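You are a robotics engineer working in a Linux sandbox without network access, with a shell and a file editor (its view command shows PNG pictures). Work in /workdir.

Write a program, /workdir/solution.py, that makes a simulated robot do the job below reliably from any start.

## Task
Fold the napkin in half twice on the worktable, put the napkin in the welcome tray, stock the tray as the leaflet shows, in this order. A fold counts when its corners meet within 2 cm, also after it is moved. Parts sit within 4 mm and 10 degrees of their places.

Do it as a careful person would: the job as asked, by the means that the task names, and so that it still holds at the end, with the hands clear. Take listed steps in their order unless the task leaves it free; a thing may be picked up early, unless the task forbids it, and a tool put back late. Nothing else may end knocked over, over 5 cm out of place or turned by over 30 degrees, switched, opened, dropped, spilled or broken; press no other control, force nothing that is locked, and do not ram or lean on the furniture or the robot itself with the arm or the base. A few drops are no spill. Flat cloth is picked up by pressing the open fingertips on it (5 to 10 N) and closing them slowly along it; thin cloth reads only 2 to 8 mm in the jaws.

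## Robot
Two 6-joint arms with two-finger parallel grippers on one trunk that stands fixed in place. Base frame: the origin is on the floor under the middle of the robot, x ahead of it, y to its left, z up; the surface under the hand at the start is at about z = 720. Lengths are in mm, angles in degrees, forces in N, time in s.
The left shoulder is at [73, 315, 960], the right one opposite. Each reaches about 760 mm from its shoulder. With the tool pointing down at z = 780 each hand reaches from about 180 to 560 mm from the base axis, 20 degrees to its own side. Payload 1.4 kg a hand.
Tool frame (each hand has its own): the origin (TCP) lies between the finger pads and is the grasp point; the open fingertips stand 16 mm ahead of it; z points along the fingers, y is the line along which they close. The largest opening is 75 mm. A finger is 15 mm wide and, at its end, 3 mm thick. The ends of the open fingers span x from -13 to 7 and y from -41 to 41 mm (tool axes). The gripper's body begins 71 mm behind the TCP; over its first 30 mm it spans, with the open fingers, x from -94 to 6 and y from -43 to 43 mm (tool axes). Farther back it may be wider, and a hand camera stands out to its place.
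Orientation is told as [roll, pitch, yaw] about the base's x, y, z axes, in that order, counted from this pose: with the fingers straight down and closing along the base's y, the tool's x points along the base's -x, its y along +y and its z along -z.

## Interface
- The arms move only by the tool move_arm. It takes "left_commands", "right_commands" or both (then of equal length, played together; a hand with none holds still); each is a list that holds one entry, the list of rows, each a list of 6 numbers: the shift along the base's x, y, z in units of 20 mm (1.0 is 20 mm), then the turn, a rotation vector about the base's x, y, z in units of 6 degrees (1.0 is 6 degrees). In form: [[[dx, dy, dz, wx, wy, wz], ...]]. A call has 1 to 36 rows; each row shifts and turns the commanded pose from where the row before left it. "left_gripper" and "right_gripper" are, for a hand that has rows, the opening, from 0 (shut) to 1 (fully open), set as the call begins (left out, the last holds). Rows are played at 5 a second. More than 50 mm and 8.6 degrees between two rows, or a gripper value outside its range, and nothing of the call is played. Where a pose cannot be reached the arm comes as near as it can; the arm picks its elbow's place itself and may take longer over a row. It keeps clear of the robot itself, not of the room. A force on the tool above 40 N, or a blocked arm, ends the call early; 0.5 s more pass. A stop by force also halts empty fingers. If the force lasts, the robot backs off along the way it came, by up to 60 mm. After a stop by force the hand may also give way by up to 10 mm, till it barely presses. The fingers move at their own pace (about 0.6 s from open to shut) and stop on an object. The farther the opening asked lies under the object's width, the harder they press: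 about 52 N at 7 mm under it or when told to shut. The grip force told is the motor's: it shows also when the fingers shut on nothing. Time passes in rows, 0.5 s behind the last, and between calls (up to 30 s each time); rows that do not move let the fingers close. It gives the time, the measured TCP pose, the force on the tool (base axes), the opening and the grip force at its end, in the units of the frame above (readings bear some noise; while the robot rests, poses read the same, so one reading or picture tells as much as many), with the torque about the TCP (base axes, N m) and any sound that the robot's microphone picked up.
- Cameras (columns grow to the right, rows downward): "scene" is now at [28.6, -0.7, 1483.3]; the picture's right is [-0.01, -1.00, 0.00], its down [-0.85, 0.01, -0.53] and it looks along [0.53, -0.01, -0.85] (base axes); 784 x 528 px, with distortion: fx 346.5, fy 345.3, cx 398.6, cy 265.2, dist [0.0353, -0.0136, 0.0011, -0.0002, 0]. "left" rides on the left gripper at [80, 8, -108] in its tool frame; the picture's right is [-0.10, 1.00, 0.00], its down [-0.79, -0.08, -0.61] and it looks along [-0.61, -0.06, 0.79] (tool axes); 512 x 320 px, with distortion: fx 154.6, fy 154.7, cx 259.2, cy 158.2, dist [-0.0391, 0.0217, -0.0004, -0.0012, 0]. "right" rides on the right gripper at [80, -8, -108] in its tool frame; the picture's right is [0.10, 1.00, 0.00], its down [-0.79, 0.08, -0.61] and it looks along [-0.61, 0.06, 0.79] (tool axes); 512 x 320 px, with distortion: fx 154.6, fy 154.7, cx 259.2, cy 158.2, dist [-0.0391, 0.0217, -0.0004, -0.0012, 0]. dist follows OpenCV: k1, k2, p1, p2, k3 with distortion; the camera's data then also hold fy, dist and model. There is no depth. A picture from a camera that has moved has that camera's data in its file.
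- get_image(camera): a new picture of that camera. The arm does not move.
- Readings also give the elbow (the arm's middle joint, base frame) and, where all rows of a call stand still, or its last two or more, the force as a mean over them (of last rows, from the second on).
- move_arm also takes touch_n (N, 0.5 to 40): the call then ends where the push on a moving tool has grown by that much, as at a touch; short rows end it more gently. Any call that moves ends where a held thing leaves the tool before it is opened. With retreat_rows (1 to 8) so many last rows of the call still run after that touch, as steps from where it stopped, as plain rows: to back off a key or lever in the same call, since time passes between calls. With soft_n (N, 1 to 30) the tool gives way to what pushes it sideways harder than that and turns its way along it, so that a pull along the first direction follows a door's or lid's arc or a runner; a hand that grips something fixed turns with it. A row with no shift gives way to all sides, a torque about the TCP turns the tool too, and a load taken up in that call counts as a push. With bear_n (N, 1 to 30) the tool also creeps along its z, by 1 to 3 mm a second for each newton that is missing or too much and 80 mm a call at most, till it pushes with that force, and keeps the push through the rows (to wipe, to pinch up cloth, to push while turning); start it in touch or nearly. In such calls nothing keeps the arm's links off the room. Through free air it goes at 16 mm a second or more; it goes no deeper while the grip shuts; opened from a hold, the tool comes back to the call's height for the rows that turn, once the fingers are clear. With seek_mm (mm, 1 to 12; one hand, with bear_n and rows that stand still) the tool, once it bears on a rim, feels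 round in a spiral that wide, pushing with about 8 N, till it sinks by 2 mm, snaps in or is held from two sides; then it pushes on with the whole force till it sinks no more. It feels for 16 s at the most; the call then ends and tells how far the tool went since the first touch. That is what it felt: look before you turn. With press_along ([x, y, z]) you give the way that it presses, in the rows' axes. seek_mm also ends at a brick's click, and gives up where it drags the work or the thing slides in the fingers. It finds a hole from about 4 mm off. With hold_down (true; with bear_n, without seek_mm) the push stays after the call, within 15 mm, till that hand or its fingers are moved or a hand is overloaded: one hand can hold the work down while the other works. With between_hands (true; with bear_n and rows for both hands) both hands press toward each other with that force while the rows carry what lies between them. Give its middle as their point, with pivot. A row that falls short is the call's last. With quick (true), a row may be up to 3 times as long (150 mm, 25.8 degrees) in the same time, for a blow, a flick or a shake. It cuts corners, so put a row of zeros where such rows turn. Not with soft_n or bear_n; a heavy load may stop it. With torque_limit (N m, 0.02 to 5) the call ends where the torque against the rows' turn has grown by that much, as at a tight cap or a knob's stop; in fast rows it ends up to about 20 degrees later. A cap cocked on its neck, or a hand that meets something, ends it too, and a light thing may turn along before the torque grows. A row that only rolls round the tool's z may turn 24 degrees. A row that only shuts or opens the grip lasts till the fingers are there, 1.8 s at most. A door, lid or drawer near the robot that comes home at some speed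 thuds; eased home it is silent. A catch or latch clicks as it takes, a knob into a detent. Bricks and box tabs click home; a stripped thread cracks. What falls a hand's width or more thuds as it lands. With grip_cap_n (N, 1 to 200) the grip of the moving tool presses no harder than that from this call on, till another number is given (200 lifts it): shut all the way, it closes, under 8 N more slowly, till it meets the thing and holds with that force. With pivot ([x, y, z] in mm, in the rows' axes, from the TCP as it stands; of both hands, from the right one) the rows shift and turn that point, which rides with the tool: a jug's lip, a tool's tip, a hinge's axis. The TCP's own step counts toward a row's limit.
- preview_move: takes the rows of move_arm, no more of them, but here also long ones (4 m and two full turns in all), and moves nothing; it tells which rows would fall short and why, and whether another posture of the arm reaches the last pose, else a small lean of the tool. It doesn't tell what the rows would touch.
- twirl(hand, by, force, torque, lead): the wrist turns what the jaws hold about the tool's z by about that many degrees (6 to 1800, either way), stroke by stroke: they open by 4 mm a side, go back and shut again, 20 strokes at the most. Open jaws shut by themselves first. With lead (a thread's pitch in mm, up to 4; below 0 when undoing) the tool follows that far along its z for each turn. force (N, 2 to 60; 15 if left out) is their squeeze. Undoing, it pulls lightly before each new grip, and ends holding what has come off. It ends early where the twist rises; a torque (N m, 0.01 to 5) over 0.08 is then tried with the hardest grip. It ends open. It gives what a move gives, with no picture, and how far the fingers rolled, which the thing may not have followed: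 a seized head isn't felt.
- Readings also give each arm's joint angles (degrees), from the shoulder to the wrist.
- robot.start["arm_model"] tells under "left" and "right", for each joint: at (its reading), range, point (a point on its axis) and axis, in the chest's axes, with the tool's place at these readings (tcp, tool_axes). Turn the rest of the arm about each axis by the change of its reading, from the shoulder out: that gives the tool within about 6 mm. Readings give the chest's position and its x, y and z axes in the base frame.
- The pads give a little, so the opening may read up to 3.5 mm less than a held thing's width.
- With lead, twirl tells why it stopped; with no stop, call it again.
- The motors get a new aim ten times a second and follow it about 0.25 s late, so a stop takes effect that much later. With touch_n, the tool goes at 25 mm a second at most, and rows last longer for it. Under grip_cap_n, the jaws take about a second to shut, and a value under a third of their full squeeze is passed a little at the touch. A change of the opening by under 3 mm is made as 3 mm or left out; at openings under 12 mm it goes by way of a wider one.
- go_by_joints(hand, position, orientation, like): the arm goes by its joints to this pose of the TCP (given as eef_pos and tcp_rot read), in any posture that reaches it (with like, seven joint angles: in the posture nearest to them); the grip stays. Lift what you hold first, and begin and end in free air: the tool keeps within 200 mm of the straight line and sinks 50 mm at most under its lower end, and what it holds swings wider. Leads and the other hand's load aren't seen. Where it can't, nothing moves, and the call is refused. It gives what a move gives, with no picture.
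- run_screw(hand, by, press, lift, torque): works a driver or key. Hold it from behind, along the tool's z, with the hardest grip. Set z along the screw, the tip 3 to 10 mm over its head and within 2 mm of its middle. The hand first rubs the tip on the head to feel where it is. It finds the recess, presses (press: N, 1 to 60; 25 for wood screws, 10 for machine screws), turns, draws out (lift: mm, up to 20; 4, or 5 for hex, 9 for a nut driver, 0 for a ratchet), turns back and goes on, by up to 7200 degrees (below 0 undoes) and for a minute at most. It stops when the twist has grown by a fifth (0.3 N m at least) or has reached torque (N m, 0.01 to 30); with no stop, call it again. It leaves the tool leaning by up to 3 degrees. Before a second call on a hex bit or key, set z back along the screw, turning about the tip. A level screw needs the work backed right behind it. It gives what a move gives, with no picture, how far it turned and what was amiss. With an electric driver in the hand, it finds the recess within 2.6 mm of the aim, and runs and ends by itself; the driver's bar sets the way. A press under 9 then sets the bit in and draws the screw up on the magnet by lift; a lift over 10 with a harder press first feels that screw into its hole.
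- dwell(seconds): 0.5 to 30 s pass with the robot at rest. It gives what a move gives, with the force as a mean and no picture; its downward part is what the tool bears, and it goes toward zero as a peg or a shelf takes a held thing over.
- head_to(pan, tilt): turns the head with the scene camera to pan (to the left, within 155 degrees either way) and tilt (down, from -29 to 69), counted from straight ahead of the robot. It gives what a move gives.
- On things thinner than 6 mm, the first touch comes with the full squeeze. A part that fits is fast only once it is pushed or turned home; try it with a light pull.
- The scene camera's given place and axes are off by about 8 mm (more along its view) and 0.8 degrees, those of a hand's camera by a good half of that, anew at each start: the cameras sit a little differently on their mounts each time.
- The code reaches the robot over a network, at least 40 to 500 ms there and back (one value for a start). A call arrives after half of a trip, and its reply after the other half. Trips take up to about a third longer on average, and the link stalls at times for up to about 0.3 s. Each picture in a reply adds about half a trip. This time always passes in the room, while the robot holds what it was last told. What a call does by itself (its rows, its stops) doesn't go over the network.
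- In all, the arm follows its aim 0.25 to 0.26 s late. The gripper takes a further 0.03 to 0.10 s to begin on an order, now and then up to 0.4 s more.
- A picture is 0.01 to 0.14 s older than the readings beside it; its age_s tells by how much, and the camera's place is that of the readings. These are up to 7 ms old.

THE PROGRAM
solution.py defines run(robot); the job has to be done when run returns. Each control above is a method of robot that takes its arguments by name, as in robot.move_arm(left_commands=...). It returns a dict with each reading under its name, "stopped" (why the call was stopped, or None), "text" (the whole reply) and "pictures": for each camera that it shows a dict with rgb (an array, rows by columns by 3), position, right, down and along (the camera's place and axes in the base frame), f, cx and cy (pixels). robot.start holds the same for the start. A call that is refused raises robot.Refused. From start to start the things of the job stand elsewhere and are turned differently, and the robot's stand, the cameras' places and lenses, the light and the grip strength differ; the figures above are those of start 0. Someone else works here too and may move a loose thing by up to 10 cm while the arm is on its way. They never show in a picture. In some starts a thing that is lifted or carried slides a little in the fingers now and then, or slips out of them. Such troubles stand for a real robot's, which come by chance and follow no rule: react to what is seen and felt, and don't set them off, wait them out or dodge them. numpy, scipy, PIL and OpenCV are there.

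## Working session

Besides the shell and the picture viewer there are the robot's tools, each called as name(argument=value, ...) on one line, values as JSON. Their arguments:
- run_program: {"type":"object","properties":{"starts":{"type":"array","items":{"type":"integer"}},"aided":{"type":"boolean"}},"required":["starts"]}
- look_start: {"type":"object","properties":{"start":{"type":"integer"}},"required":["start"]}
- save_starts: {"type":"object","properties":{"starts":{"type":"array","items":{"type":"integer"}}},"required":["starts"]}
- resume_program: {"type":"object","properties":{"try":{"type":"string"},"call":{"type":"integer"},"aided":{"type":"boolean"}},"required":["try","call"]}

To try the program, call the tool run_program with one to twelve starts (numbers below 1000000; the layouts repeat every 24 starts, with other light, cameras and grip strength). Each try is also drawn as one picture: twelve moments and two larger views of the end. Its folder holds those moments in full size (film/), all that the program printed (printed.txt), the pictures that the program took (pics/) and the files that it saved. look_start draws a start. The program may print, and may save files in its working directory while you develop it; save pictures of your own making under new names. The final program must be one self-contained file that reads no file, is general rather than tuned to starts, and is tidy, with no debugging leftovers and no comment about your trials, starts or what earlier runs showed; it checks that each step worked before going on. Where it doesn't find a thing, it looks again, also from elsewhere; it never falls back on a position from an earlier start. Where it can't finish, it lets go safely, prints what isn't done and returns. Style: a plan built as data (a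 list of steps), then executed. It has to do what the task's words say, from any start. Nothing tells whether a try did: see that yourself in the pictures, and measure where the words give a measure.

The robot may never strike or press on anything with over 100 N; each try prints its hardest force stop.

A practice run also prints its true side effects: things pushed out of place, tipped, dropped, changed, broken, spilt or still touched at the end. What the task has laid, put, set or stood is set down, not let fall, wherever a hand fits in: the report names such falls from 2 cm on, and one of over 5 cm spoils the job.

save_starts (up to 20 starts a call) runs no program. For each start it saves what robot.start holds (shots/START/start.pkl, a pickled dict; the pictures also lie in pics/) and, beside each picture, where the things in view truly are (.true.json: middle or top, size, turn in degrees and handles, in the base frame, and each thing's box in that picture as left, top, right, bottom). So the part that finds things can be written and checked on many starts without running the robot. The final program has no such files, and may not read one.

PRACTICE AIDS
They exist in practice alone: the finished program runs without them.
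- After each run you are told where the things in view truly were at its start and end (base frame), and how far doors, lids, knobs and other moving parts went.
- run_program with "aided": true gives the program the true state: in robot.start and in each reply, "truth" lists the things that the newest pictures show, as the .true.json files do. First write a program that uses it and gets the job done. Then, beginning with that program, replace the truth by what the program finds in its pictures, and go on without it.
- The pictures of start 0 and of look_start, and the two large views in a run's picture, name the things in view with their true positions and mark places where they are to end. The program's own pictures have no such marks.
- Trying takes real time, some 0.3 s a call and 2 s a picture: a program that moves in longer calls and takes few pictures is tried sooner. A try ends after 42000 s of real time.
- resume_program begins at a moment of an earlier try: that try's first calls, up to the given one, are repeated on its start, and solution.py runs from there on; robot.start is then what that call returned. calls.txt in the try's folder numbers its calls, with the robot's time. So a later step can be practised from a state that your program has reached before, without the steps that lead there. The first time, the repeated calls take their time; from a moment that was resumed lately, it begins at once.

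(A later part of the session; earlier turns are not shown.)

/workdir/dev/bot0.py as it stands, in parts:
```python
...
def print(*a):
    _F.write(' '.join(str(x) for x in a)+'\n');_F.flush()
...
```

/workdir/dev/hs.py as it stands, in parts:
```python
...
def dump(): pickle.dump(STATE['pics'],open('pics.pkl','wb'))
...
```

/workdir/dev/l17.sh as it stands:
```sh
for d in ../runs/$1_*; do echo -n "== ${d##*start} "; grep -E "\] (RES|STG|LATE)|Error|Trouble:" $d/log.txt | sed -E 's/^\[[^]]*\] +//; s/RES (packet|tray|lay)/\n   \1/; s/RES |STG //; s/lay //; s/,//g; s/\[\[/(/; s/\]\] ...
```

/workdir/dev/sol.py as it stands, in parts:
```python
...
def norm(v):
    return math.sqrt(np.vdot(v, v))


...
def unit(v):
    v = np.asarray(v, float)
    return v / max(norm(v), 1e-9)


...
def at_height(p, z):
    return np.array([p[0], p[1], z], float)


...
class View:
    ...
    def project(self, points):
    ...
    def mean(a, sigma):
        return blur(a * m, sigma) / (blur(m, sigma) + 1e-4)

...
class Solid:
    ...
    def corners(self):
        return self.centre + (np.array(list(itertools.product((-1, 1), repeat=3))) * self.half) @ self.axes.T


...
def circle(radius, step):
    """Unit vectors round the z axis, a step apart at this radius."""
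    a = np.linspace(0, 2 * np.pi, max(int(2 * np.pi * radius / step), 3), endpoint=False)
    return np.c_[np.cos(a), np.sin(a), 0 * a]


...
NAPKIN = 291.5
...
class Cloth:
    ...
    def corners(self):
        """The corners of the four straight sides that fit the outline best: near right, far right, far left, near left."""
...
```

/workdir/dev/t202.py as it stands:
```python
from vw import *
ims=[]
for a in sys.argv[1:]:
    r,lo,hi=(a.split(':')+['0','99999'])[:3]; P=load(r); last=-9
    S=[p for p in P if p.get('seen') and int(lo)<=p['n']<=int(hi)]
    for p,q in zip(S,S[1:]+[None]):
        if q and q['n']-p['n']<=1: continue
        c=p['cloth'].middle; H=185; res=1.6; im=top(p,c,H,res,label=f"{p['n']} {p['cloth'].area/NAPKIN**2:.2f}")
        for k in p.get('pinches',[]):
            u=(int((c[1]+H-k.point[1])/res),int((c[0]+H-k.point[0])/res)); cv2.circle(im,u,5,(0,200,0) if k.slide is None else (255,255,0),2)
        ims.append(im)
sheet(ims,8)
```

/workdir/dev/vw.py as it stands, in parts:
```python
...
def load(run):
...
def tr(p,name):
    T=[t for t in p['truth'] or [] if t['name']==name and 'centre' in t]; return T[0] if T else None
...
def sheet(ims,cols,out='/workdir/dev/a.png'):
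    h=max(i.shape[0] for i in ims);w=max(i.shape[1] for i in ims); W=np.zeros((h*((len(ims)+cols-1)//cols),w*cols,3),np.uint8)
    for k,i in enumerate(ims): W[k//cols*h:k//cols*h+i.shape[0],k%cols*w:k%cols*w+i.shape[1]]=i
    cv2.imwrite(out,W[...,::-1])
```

```bash
cd /workdir/dev; cat > t215.py <<'E'
"""all packets with truth -> packets.pkl"""
from vw import *
import hl,os
out=[]
for d in sorted(glob.glob('/workdir/runs/*_start*')):
    r=os.path.basename(d)
    if int(r[:3])<66: continue
    try: P=load(r)
    except Exception as e: continue
    last=None
    for i,p in enumerate(P):
        t=tr(p,'napkin')
        if not t or 'own_corners' not in t: continue
        C=np.array(t['own_corners'],float); g=max(norm(a-b) for a in C for b in C)
        if g>70: continue
        if p['tag']=='peek' and out and out[-1]['run']==r:
            v=copy.copy(p['view']); v.__class__=View; v.rgb=p['view'].rgb; out[-1]['peek']=dict(view=v,hand=p.get('hand'),corner=p['corner'],C=C); continue
        c=p.get('cloth')
        if p['tag']!='scene' or c is None or not .2<c.area/NAPKIN**2<.33: continue
        if last is not None and np.abs(C-last).max()<2.5: continue
        last=C; v=copy.copy(p['view']); v.__class__=View
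        try: v.rgb=p['view'].rgb
        except Exception: continue
        y=tr(p,'welcome tray'); tb=[x for x in p['truth'] if x['name']=='worktable']
        out.append(dict(run=r,n=p['n'],C=C,g=g,cloth=c,view=v,grips=p.get('grips'),what=p.get('what'),tray=p.get('tray'),intray=bool(y and norm((c.middle-y['centre'])[:2])<110)))
pickle.dump(out,open('/tmp/packets.pkl','wb'))
import collections
print(len(out),sum('peek' in o for o in out),sum(o['intray'] for o in out),sum(o['g']<=20.5 for o in out))
D=collections.defaultdict(list)
for o in out: D[o['run'][:3]].append(f"{o['g']:.0f}"+'t'*o['intray']+'p'*('peek' in o))
for k,v in D.items(): print(k,*v,end=' | ')
E
timeout 550 python t215.py 2>&1 | tail -5 | cut -c1-2500
```

```text
175 29 33 49
095 27 41 35 9 10t 26 11 24 30 46t 9 29 23 10 10t 11t 60 | 114 26 24 25 16 63 28 56 28 31 12 14t 14t 15t 9 11t 24 30 23 25 45t 26 21 28 32 17 53t 50t 50t 13 12 15 38 31 33 34t 29 35 36 34t 43 17 17t 31 17 42 | 119 54 54 59 59 14 21 18 18 32 32 41 41 18 30 31 35 35 51 54 52 63 15 35 33 34 42 48 45 48 20 20 20 19 | 120 10 | 121 10 8t | 122 42 46 47 46t 69 17 14t 14t 67 45 47 9 20 48 48 54 54 61 59 62 31 25 25 | 123 26 | 124 20 | 125 33 37t 50 32 31t 26 34t 67 66 | 126 10 | 127 45 23 20 18t 25 23t 21 19t 41 60t | 128 51p 28p 32tp 27p 22tp 22p 31tp 23p 20tp 27p 49tp 69p 18p | 130 43p 25p 20p 55p 25p 54p 21p 32p | 131 37p 34p 40p 18p 11tp 16p 25tp 35p 24 54 52 | 
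```

```bash
cd /workdir/dev; cat > t216.py <<'E'
from vw import *
import hl
D=sorted([o for o in pickle.load(open('/tmp/packets.pkl','rb')) if 'peek' in o and o['g']<45],key=lambda o:o['g'])
ims=[]
for o in D:
    k=o['peek']; v=k['view']; c=o['cloth']; K=c.corners(); i=np.linalg.norm(K-o['C'].mean(0),axis=1).argmin(); K=np.roll(K,-i,axis=0)
    u=unit(K[1]-K[0]); w=np.cross(Z,u); z=732 if o['intray'] else 726; res=.36; s=np.arange(85,-25,-res); a,b=np.meshgrid(s,s,indexing='ij')
    O=at_height(K[0],z); uv=v.project(O+a[...,None]*u+b[...,None]*w); im=cv2.remap(v.rgb,uv[...,0].astype('f4'),uv[...,1].astype('f4'),cv2.INTER_CUBIC)
    for j,q in enumerate(k['C']):
        e=v.p+(q-v.p)*(z-v.p[2])/(q[2]-v.p[2])-O; pt=(int((85-e@w)/res),int((85-e@u)/res)); cv2.circle(im,pt,2,(0,0,255),-1); cv2.putText(im,f'{q[2]-z+6:.0f}',(pt[0]+4,pt[1]),0,.4,(0,0,255),1)
    cv2.putText(im,f"{o['run'][:3]} {o['g']:.0f}"+'t'*o['intray'],(3,16),0,.6,(0,255,0),2); ims.append(im)
sheet(ims,6)
E
python t216.py
```

```text
(no output)
```

View /workdir/dev/a.png

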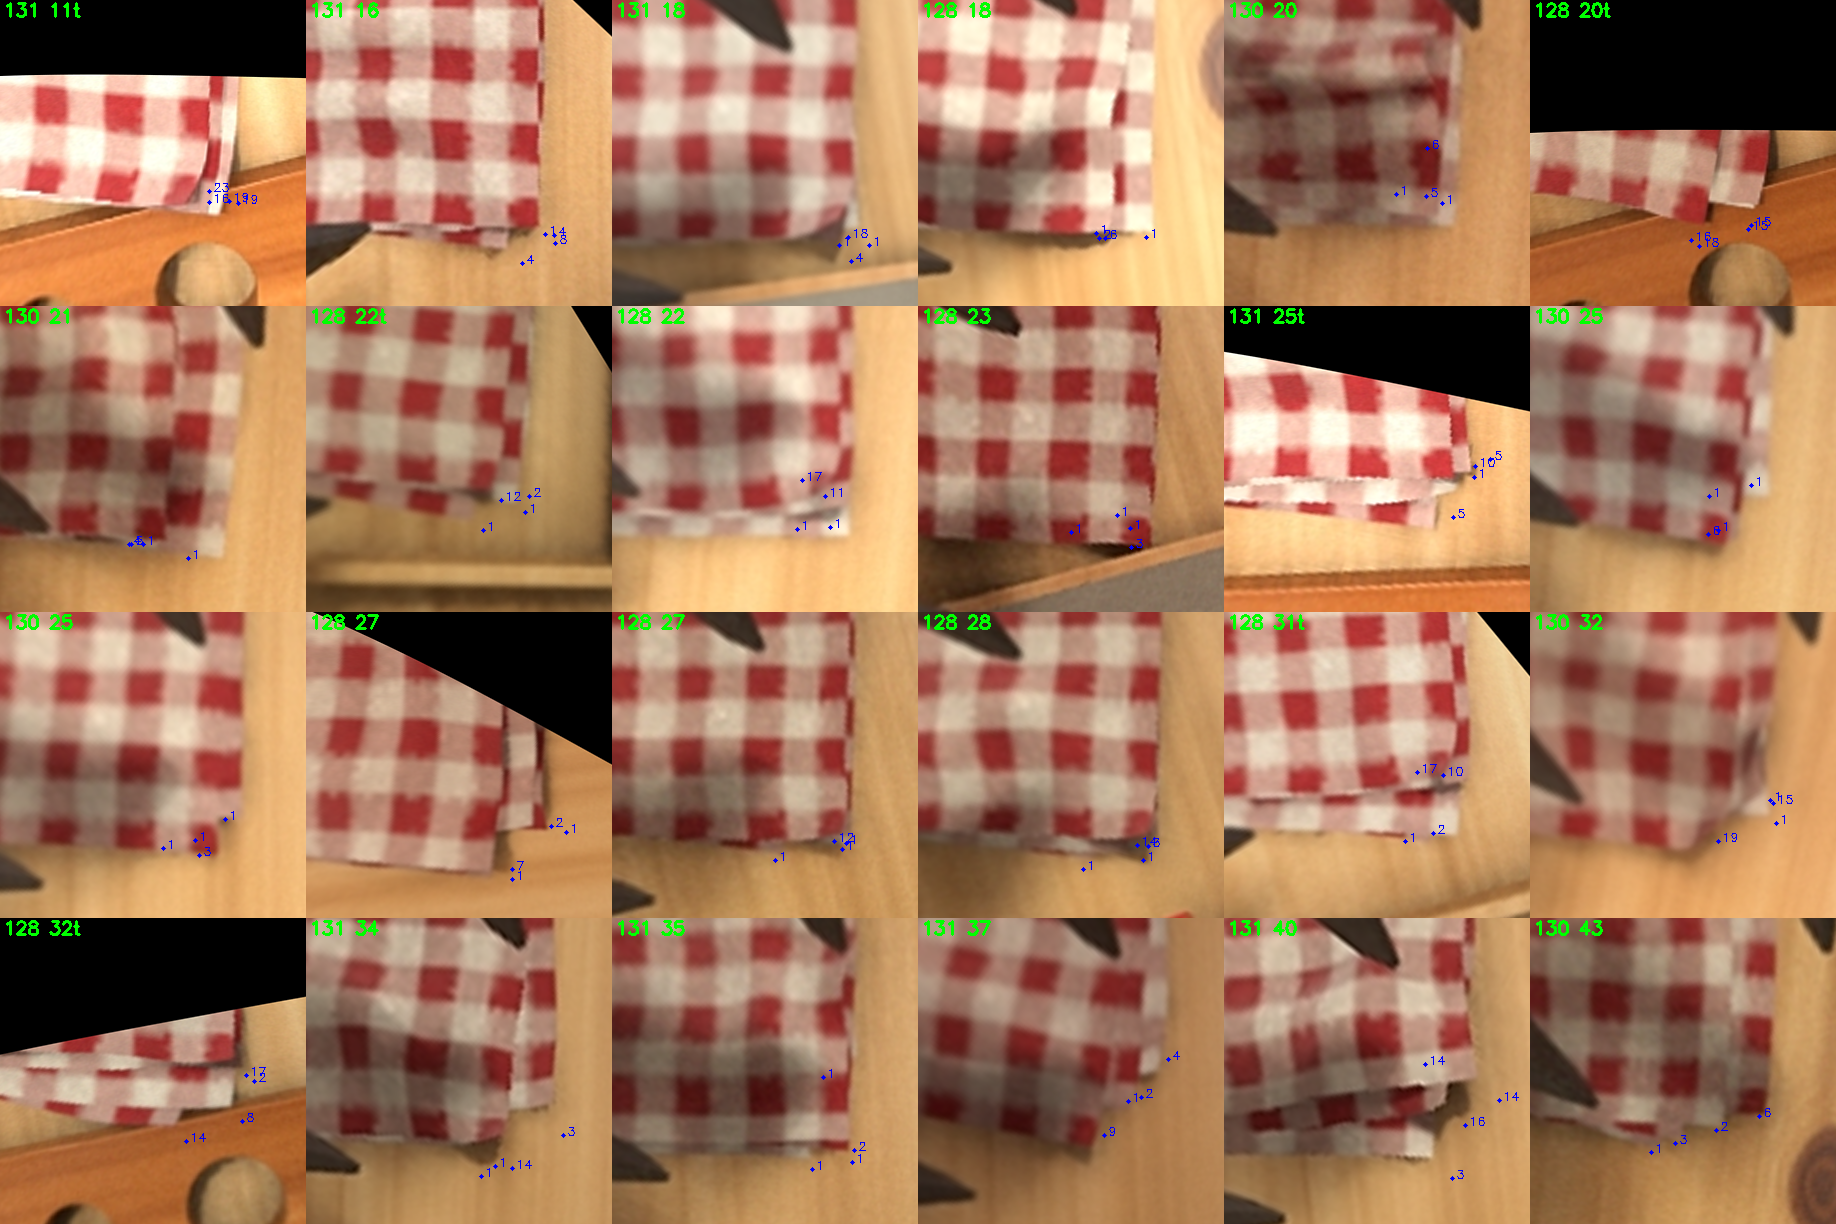

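```bash
cd /workdir/dev; cat > t217.py <<'E'
from vw import *
import hl
D=[o for o in pickle.load(open('/tmp/packets.pkl','rb')) if o['run'][:3] in('095','114','131') and o['g']<47 and o['what']]
D.sort(key=lambda o:o['g']); ims=[]
for o in D:
    v=o['view']; c=o['cloth']; K=c.corners(); i=np.linalg.norm(K-o['C'].mean(0),axis=1).argmin(); K=np.roll(K,2-i,axis=0)
    sides=np.linalg.norm(np.roll(K,-1,axis=0)-K,axis=1); blunt=np.linalg.norm(K[:,None]-c.outline,axis=-1).min(1)
    ok=np.abs(sides-149).max()<11 and blunt[2]<12
    u=unit(K[1]-K[2]); w=np.cross(Z,u); z=730 if o['intray'] else 724; res=1.0; s=np.arange(100,-100,-res); a,b=np.meshgrid(s,s,indexing='ij')
    O=at_height(c.middle,z); uv=v.project(O+a[...,None]*u+b[...,None]*w); im=cv2.remap(v.rgb,uv[...,0].astype('f4'),uv[...,1].astype('f4'),cv2.INTER_CUBIC)
    for j,q in enumerate(o['C']):
        e=q-O; cv2.circle(im,(int((100-e@w)/res),int((100-e@u)/res)),2,(0,0,255),-1)
    cv2.putText(im,f"{o['g']:.0f}"+'t'*o['intray']+' OK'*int(ok),(3,14),0,.5,(0,120,0),2); cv2.putText(im,' '.join(f'{x-149:+.0f}' for x in sides)+f' b{blunt[2]:.0f}',(65,12),0,.38,(0,0,0),1); ims.append(im)
sheet(ims,9)
E
python t217.py
```

```text
(no output)
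```

View /workdir/dev/a.png

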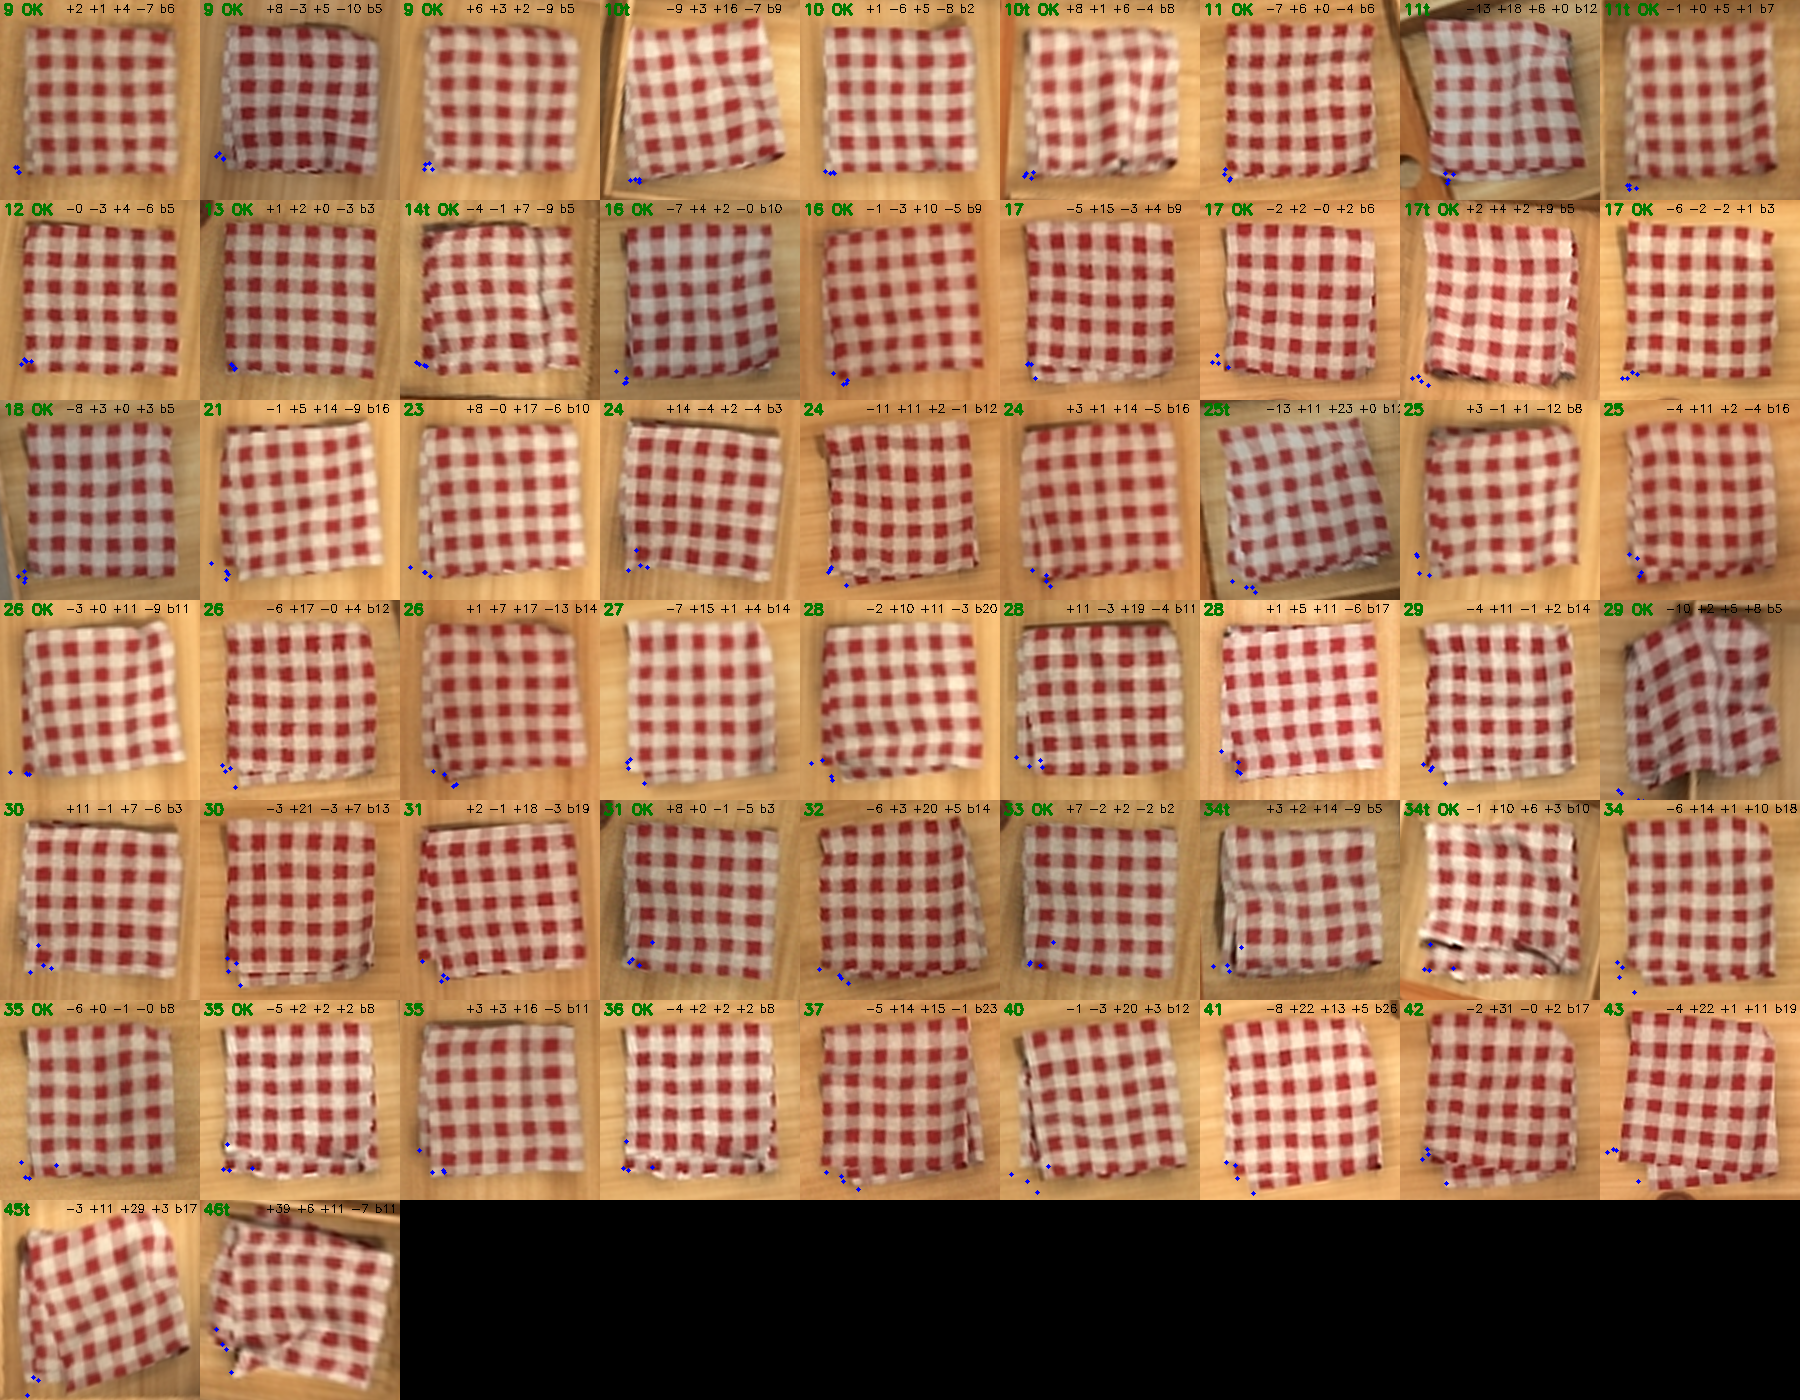

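```bash
cd /workdir/dev; for s in 1176:283 1190:194 1178:193; do grep -E "^\[${s##*:} .*grip" ../runs/131_start${s%%:*}/log.txt | sed -E 's/nib \[[^]]*\]//g' | cut -c1-200; done; for s in 1177 1183 1186; do echo $s; grep CLOTH ../runs/131_start$s/log.txt | sed -E 's/^\[([0-9]+).*area/\1/; s/ gaps.*//; s/\.( |\])/\1/g; s/ +/ /g; s/sides |blunt //g' | awk '$2>0.905' | tr '\n' ';'; echo; done; python t202.py 131_start1177:80:270 131_start1177:345:445 131_start1183:270:380 131_start1186:40:215
```

```text
[283 705s 1690r]   grip left 1.8 52.1N  [-92.4  30.2   0.1] F [-1.   0.6 14.3] right 3.0 22.2N  [88.  35.8 -0. ] F [-2.  -1.5 14. ]
[194 493s 1107r]   grip left 6.8 44.4N  [-93.2  36.4  -0.7] F [-2.8  1.7 14.7] right 4.2 11.6N  [84.9 37.   1.8] F [-2.  -2.2 16.7]
[193 434s 1038r]   grip left 2.0 35.3N  [-87.7  35.7   0.4] F [-1.3  0.9 16.2] right 3.0 13.1N  [91.8 36.5 -0.4] F [-3.4 -0.4 13. ]
1177
124 0.94 [290 275 292 270] [3 1 2 3];139 0.94 [289 287 291 265] [1 3 1 5];152 0.95 [292 285 289 268] [1 1 1 4];216 0.92 [286 271 290 273] [0 1 2 4];238 0.95 [286 270 286 299] [4 1 2 7];253 0.99 [286 287 292 294] [4 1 2 2];268 0.99 [287 289 291 294] [3 2 2 4];354 0.92 [263 287 278 294] [ 5 1 9 11];369 0.94 [272 289 276 294] [4 5 6 8];384 0.96 [275 290 279 295] [4 5 7 7];398 0.96 [277 290 278 293] [3 5 7 7];431 0.92 [261 292 276 292] [1 3 1 3];
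1183
82 0.91 [276 278 271 291] [7 5 6 3];97 0.97 [286 287 285 287] [4 1 3 0];112 0.99 [290 290 287 290] [3 1 3 1];288 0.94 [277 262 296 299] [ 7 2 16 11];303 0.98 [286 273 297 300] [ 5 2 17 9];318 0.96 [291 274 285 296] [5 2 9 4];333 0.93 [283 282 280 282] [ 2 2 11 1];367 0.93 [279 284 287 274] [9 2 1 1];379 0.97 [286 284 288 291] [7 1 1 2];
1186
87 0.94 [271 292 285 287] [ 3 1 2 20];99 0.94 [270 292 287 286] [ 4 1 3 17];201 0.91 [290 262 271 296] [13 26 5 9];299 0.92 [273 270 288 293] [ 4 0 7 17];314 0.97 [284 288 288 291] [ 3 2 1 10];328 0.98 [285 289 288 292] [2 2 1 8];
```

View /workdir/dev/a.png

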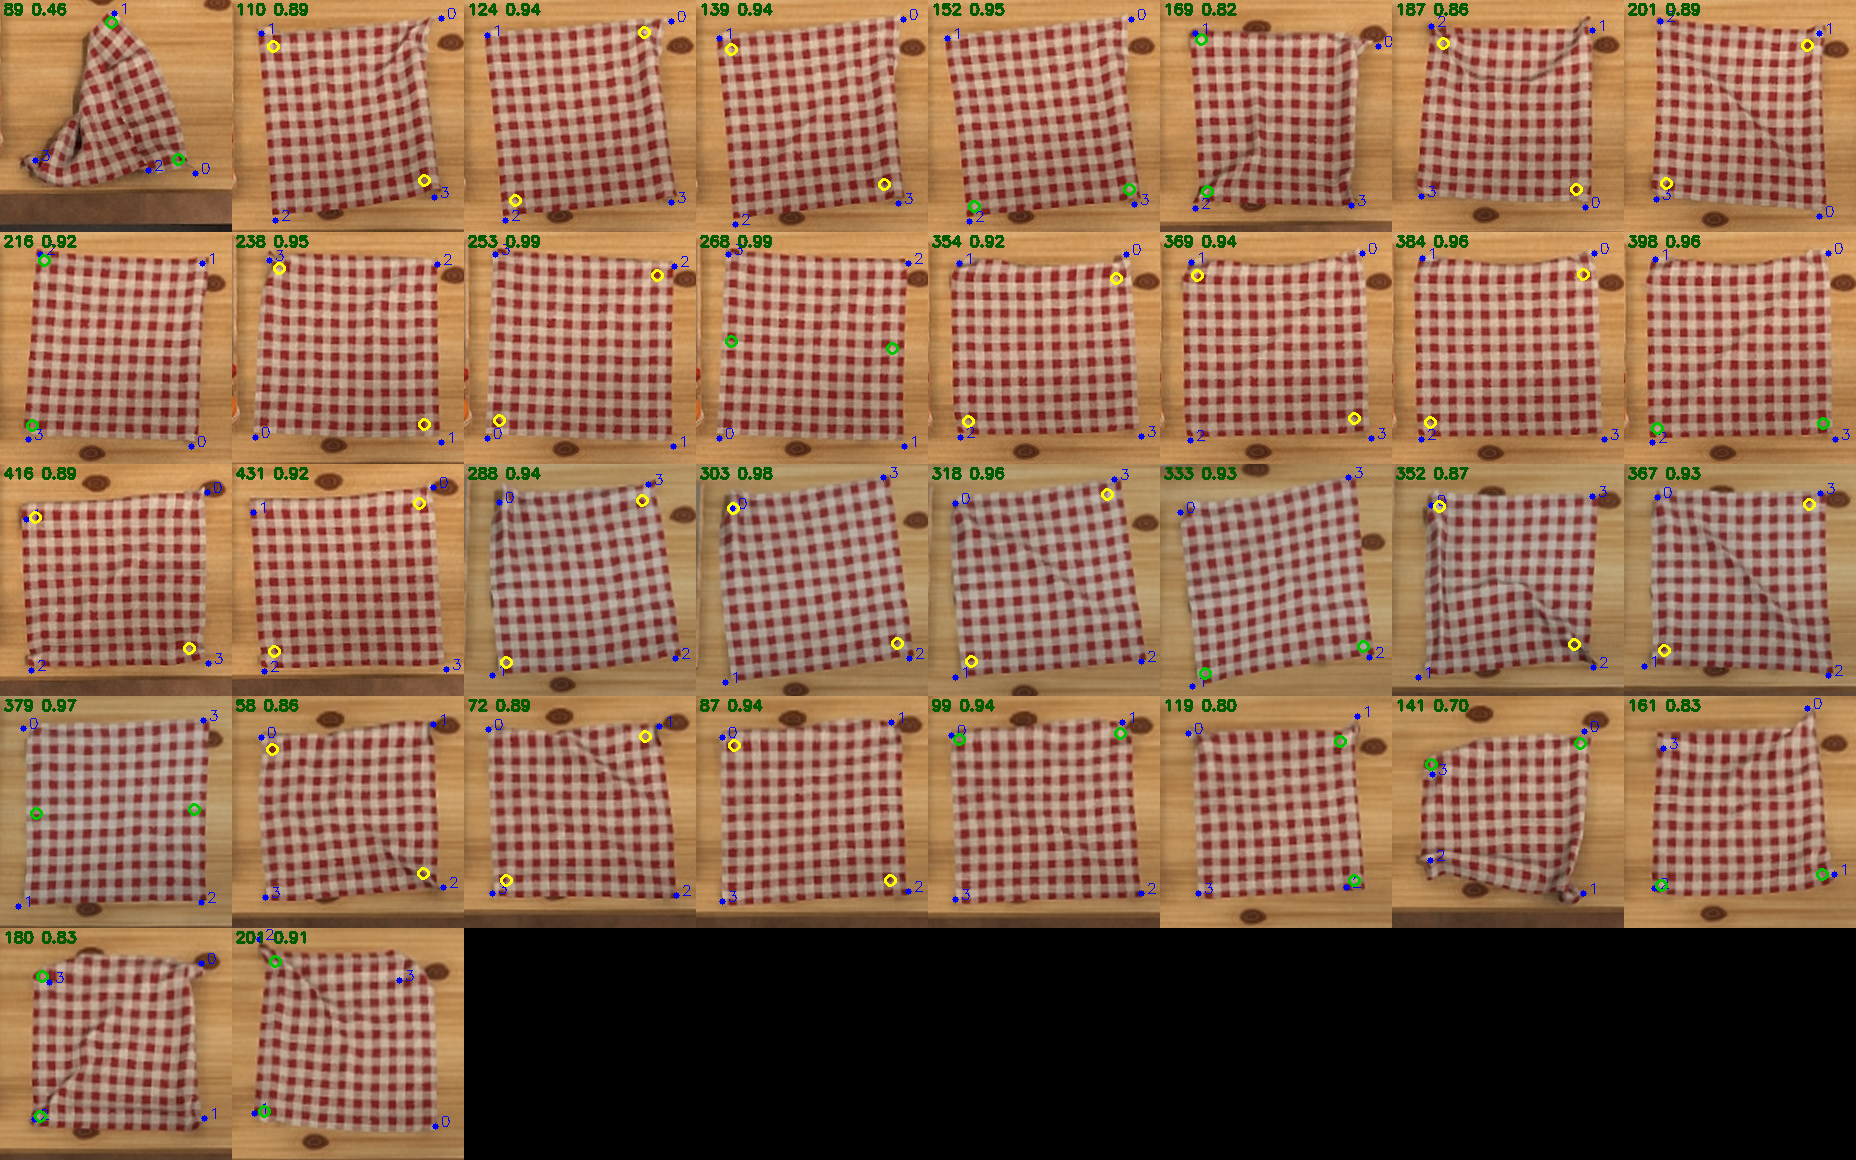

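```bash
cd /workdir/dev; sed -n '/def unfold_packet/,/^    def [a-t]/p' src_old18/m_napkin.py | head -30; for d in ../runs/114_* ../runs/095_*; do grep -E "\] (TROUBLE)|CLOTH|PLAN|DID" $d/log.txt | sed -E 's/^\[([0-9]+) [0-9]+s ([0-9]+)r\] //; s/CLOTH area 0?([0-9.]+).*/\1/; s/^PLAN.*\(.l.*\(.r.*/b/; s/^PLAN.*/o/; s/TROUBLE.*/!/; s/DID fold_again.*/\nF2/; s/DID put_in.*/\nTR/; s/DID spread.*/SP\n/; s/DID.*//' | tr '\n' ' ' | sed 's/F2/\nF2/g; s/TR/\nTR/g; s/SP/SP\n/g' | grep -E "^(F2|TR)" | tr -s ' ' | sed 's/ //g' | awk 'length>12' | cut -c1-150; done
```

```text
    def unfold_packet(self, cloth):
        """Takes the upper layer near its corners and hangs the napkin from there."""
        corners = self.in_order(cloth)
        stack, closed = corners[self.open_corner], corners[3 - self.open_corner]
        along = unit(closed - stack)
        inward = unit(corners[1] - corners[0] + corners[2] - corners[3])
        wishes = [Pinch(stack + 22 * along + 32 * inward, bearing(along), 36), Pinch(closed - 12 * along + 32 * inward, bearing(along), 44)]
        if self.tray.hull.distance(cloth.middle) > 60:
            yield from self.drawn_out(dict(zip(self.arms, sorted(wishes, key=lambda wish: -wish.point[1]))), 1, 20)
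        for by, arm in itertools.product((46, 60, 75, 100), sorted(self.arms, key=lambda arm: -arm.side * cloth.middle[1])):
            point = self.inside_corners(cloth, by)
            yield from self.drawn_aslant(arm, Pinch(at_height(point, min(self.tray.floor(point), BED_Z) + 3), 0, 34))

    def drag_way(self, pinch, middle, tray, way):
F2.27b.34.34b.66.66b!.62b.68.68b.80b.81b.85b.86.86b.83b.88b.87.87b.79b.82b.85b.86.86b.77b.89b.80.80b.89b.96b.96.96b.96b.97b.98.98.98SP
F2.27b.47.47b.43.43b.46.46b.62.62b.63.63b.92b.93b.96.96.96SP
F2.26b.19.19b.22.22b.46.46b.76b.73.73b.93b.95b.96.96b.88b.95b.96.96.96SP
F2o.26o!.28.28b.26.25b.28.28b.50.50b.83b.88b.90b.91.91b!.85b.82b.84b.85b.83.83b.88b.88b.94b.92.92b.88b.97b.95.95b.94b.96b.95
F2.27b!.23o.29.29b.38.38b.58.58b!.56b.60.60b.84b.95b.94.94b.91b.92b.96b.97.97.97SP
F2.26b.17.17b.20.20b!.20b.19.19b.25.25b.41.41b.61.61b.73.73b.68.68b!.71b.66.66b!.68b.60.60o.32.32b.55.55b.60.60b.81b.78b.82b.78.78b.76b.73.73b.75b.77b
F2.28b!.27b.39.39b.69.69b!.66b.72.71b.75b.71.71b.77b.74b.72.73b.77b.75b.74.74b.84b.83b.89b.87.87b.97b.99b.99.99.99SP
F2.26b.19.19b!.16b.38.38b.45.45b.95b.98b.93.93b.89.90b.91b.97b.95.95b.92b.95b.95.95.95SP
F2.28b.19.19b.22.22b.22.22b.22.22b.24.24b.14.14b.18.18b.20.20b.22.22b.41.41b.59.59b.73.73b.72.72b!.75b.78b.76b.83b.83.83b.89b.85b.91b.90.90b.86b.91b.9
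F2.27b.46.45b.79b.83b.84b.84.84b!.93b.88b.93b.97.97.97SP
TR.29o.42.42b.88.88b!.86b.90b.94b.96.96.96SP
F2.26b!.16o!.16b.23.23b.31.32b.65.65b.63.63b!.62b.76b.71.72b.69.69b.76b.74.74b.63.63b.75b.74.74b.69.69b.74.74b.72.72b.73.73b.90b.94b.96.96.96SP
F2.26b.42.42b.56.56b.89b.95b.95.96.96SP
F2.27b.46.46b.73.73b.73.73b.68.68b.77b.76b.79b.80.80b.78b.82b.86b.84.84b.80b.84b.83.83b!.78b.83b.87b.85.85b.78b.83b.80.80b.85b
F2.27b.22.23b.24.23b.29.29b.69.69b.88.88b!.83b.77b.85b.84.85b.67.67b.83.83b.83b.86.86b!.83b.88b.88b.94b.93.93b.83b.88b.95b.94.94b.90b.94b.95.94b.90b.9
F2o.26o!.26o!.25o!.27.27b.19.19b.20.20b.19.20b.43.43b.47.47b.77b.69.69b.67.68b.72.72b.90b.92b.93.93b.90b.94b.94.94b.92b.93b.92.92b.69.69b.87b.90b.89.8
TR!!!!!!!!!!!!!!!!!!
F2.26b.49.49b.68.68b.82b.79b.91b.90.90b.84b.88!.88b!.86b.83b.92b.95b.96.96b.90b.94b.95.95b.91b.94b.95.95b.78b.79b.80b.84b.82b.90b.96b.96.96b.88b.89b.9
F2.28b.50.50b.48.48b.73.73b.86b.91b.93b.94.94b.90b.89b.86.86b.82b.91b.93b.94.94b.81b.89b.93b.95b.95b.88b.82b.86b.90b.89b.91b.87b.90b.93b.94b.80b.78b.8
F2.27b.31.31b.68.68b.86b.96b.97.97.97SP
F2.27b.52.52b.92b.94b.96.96.96SP
F2.28b!.21o.30.30b!.29b.26.26b.27.27b.65.65b.89b.93b.94.94.94SP
F2.27b!.21o.26.26b.82.82b.83.83b.86b.88b.90b.91.91b
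F2.28b.49.49b.51.51b.86b.82b.97.97.97SP
F2.27b.42.42b.43.43b.41.41b.46.46b.42.42b.60.60b
TR.27o.41.41b.72.72b.79b.81b.78.78b.81b.79b.79.79b.80b.79b.79.79b
F2.27b.53.53b.86b.85!.85b.98b.99b1.001.001.00SP
TR.30o.34.34b.64.64b.84b.88b.90b.93b
TR.26o!.24o.27.27b.33.33b.33.33b.27.27b.34.34b
TR.26o!.26o.25.25b.34.34b.39.39b.82b.91b.93b.96b.96b
```

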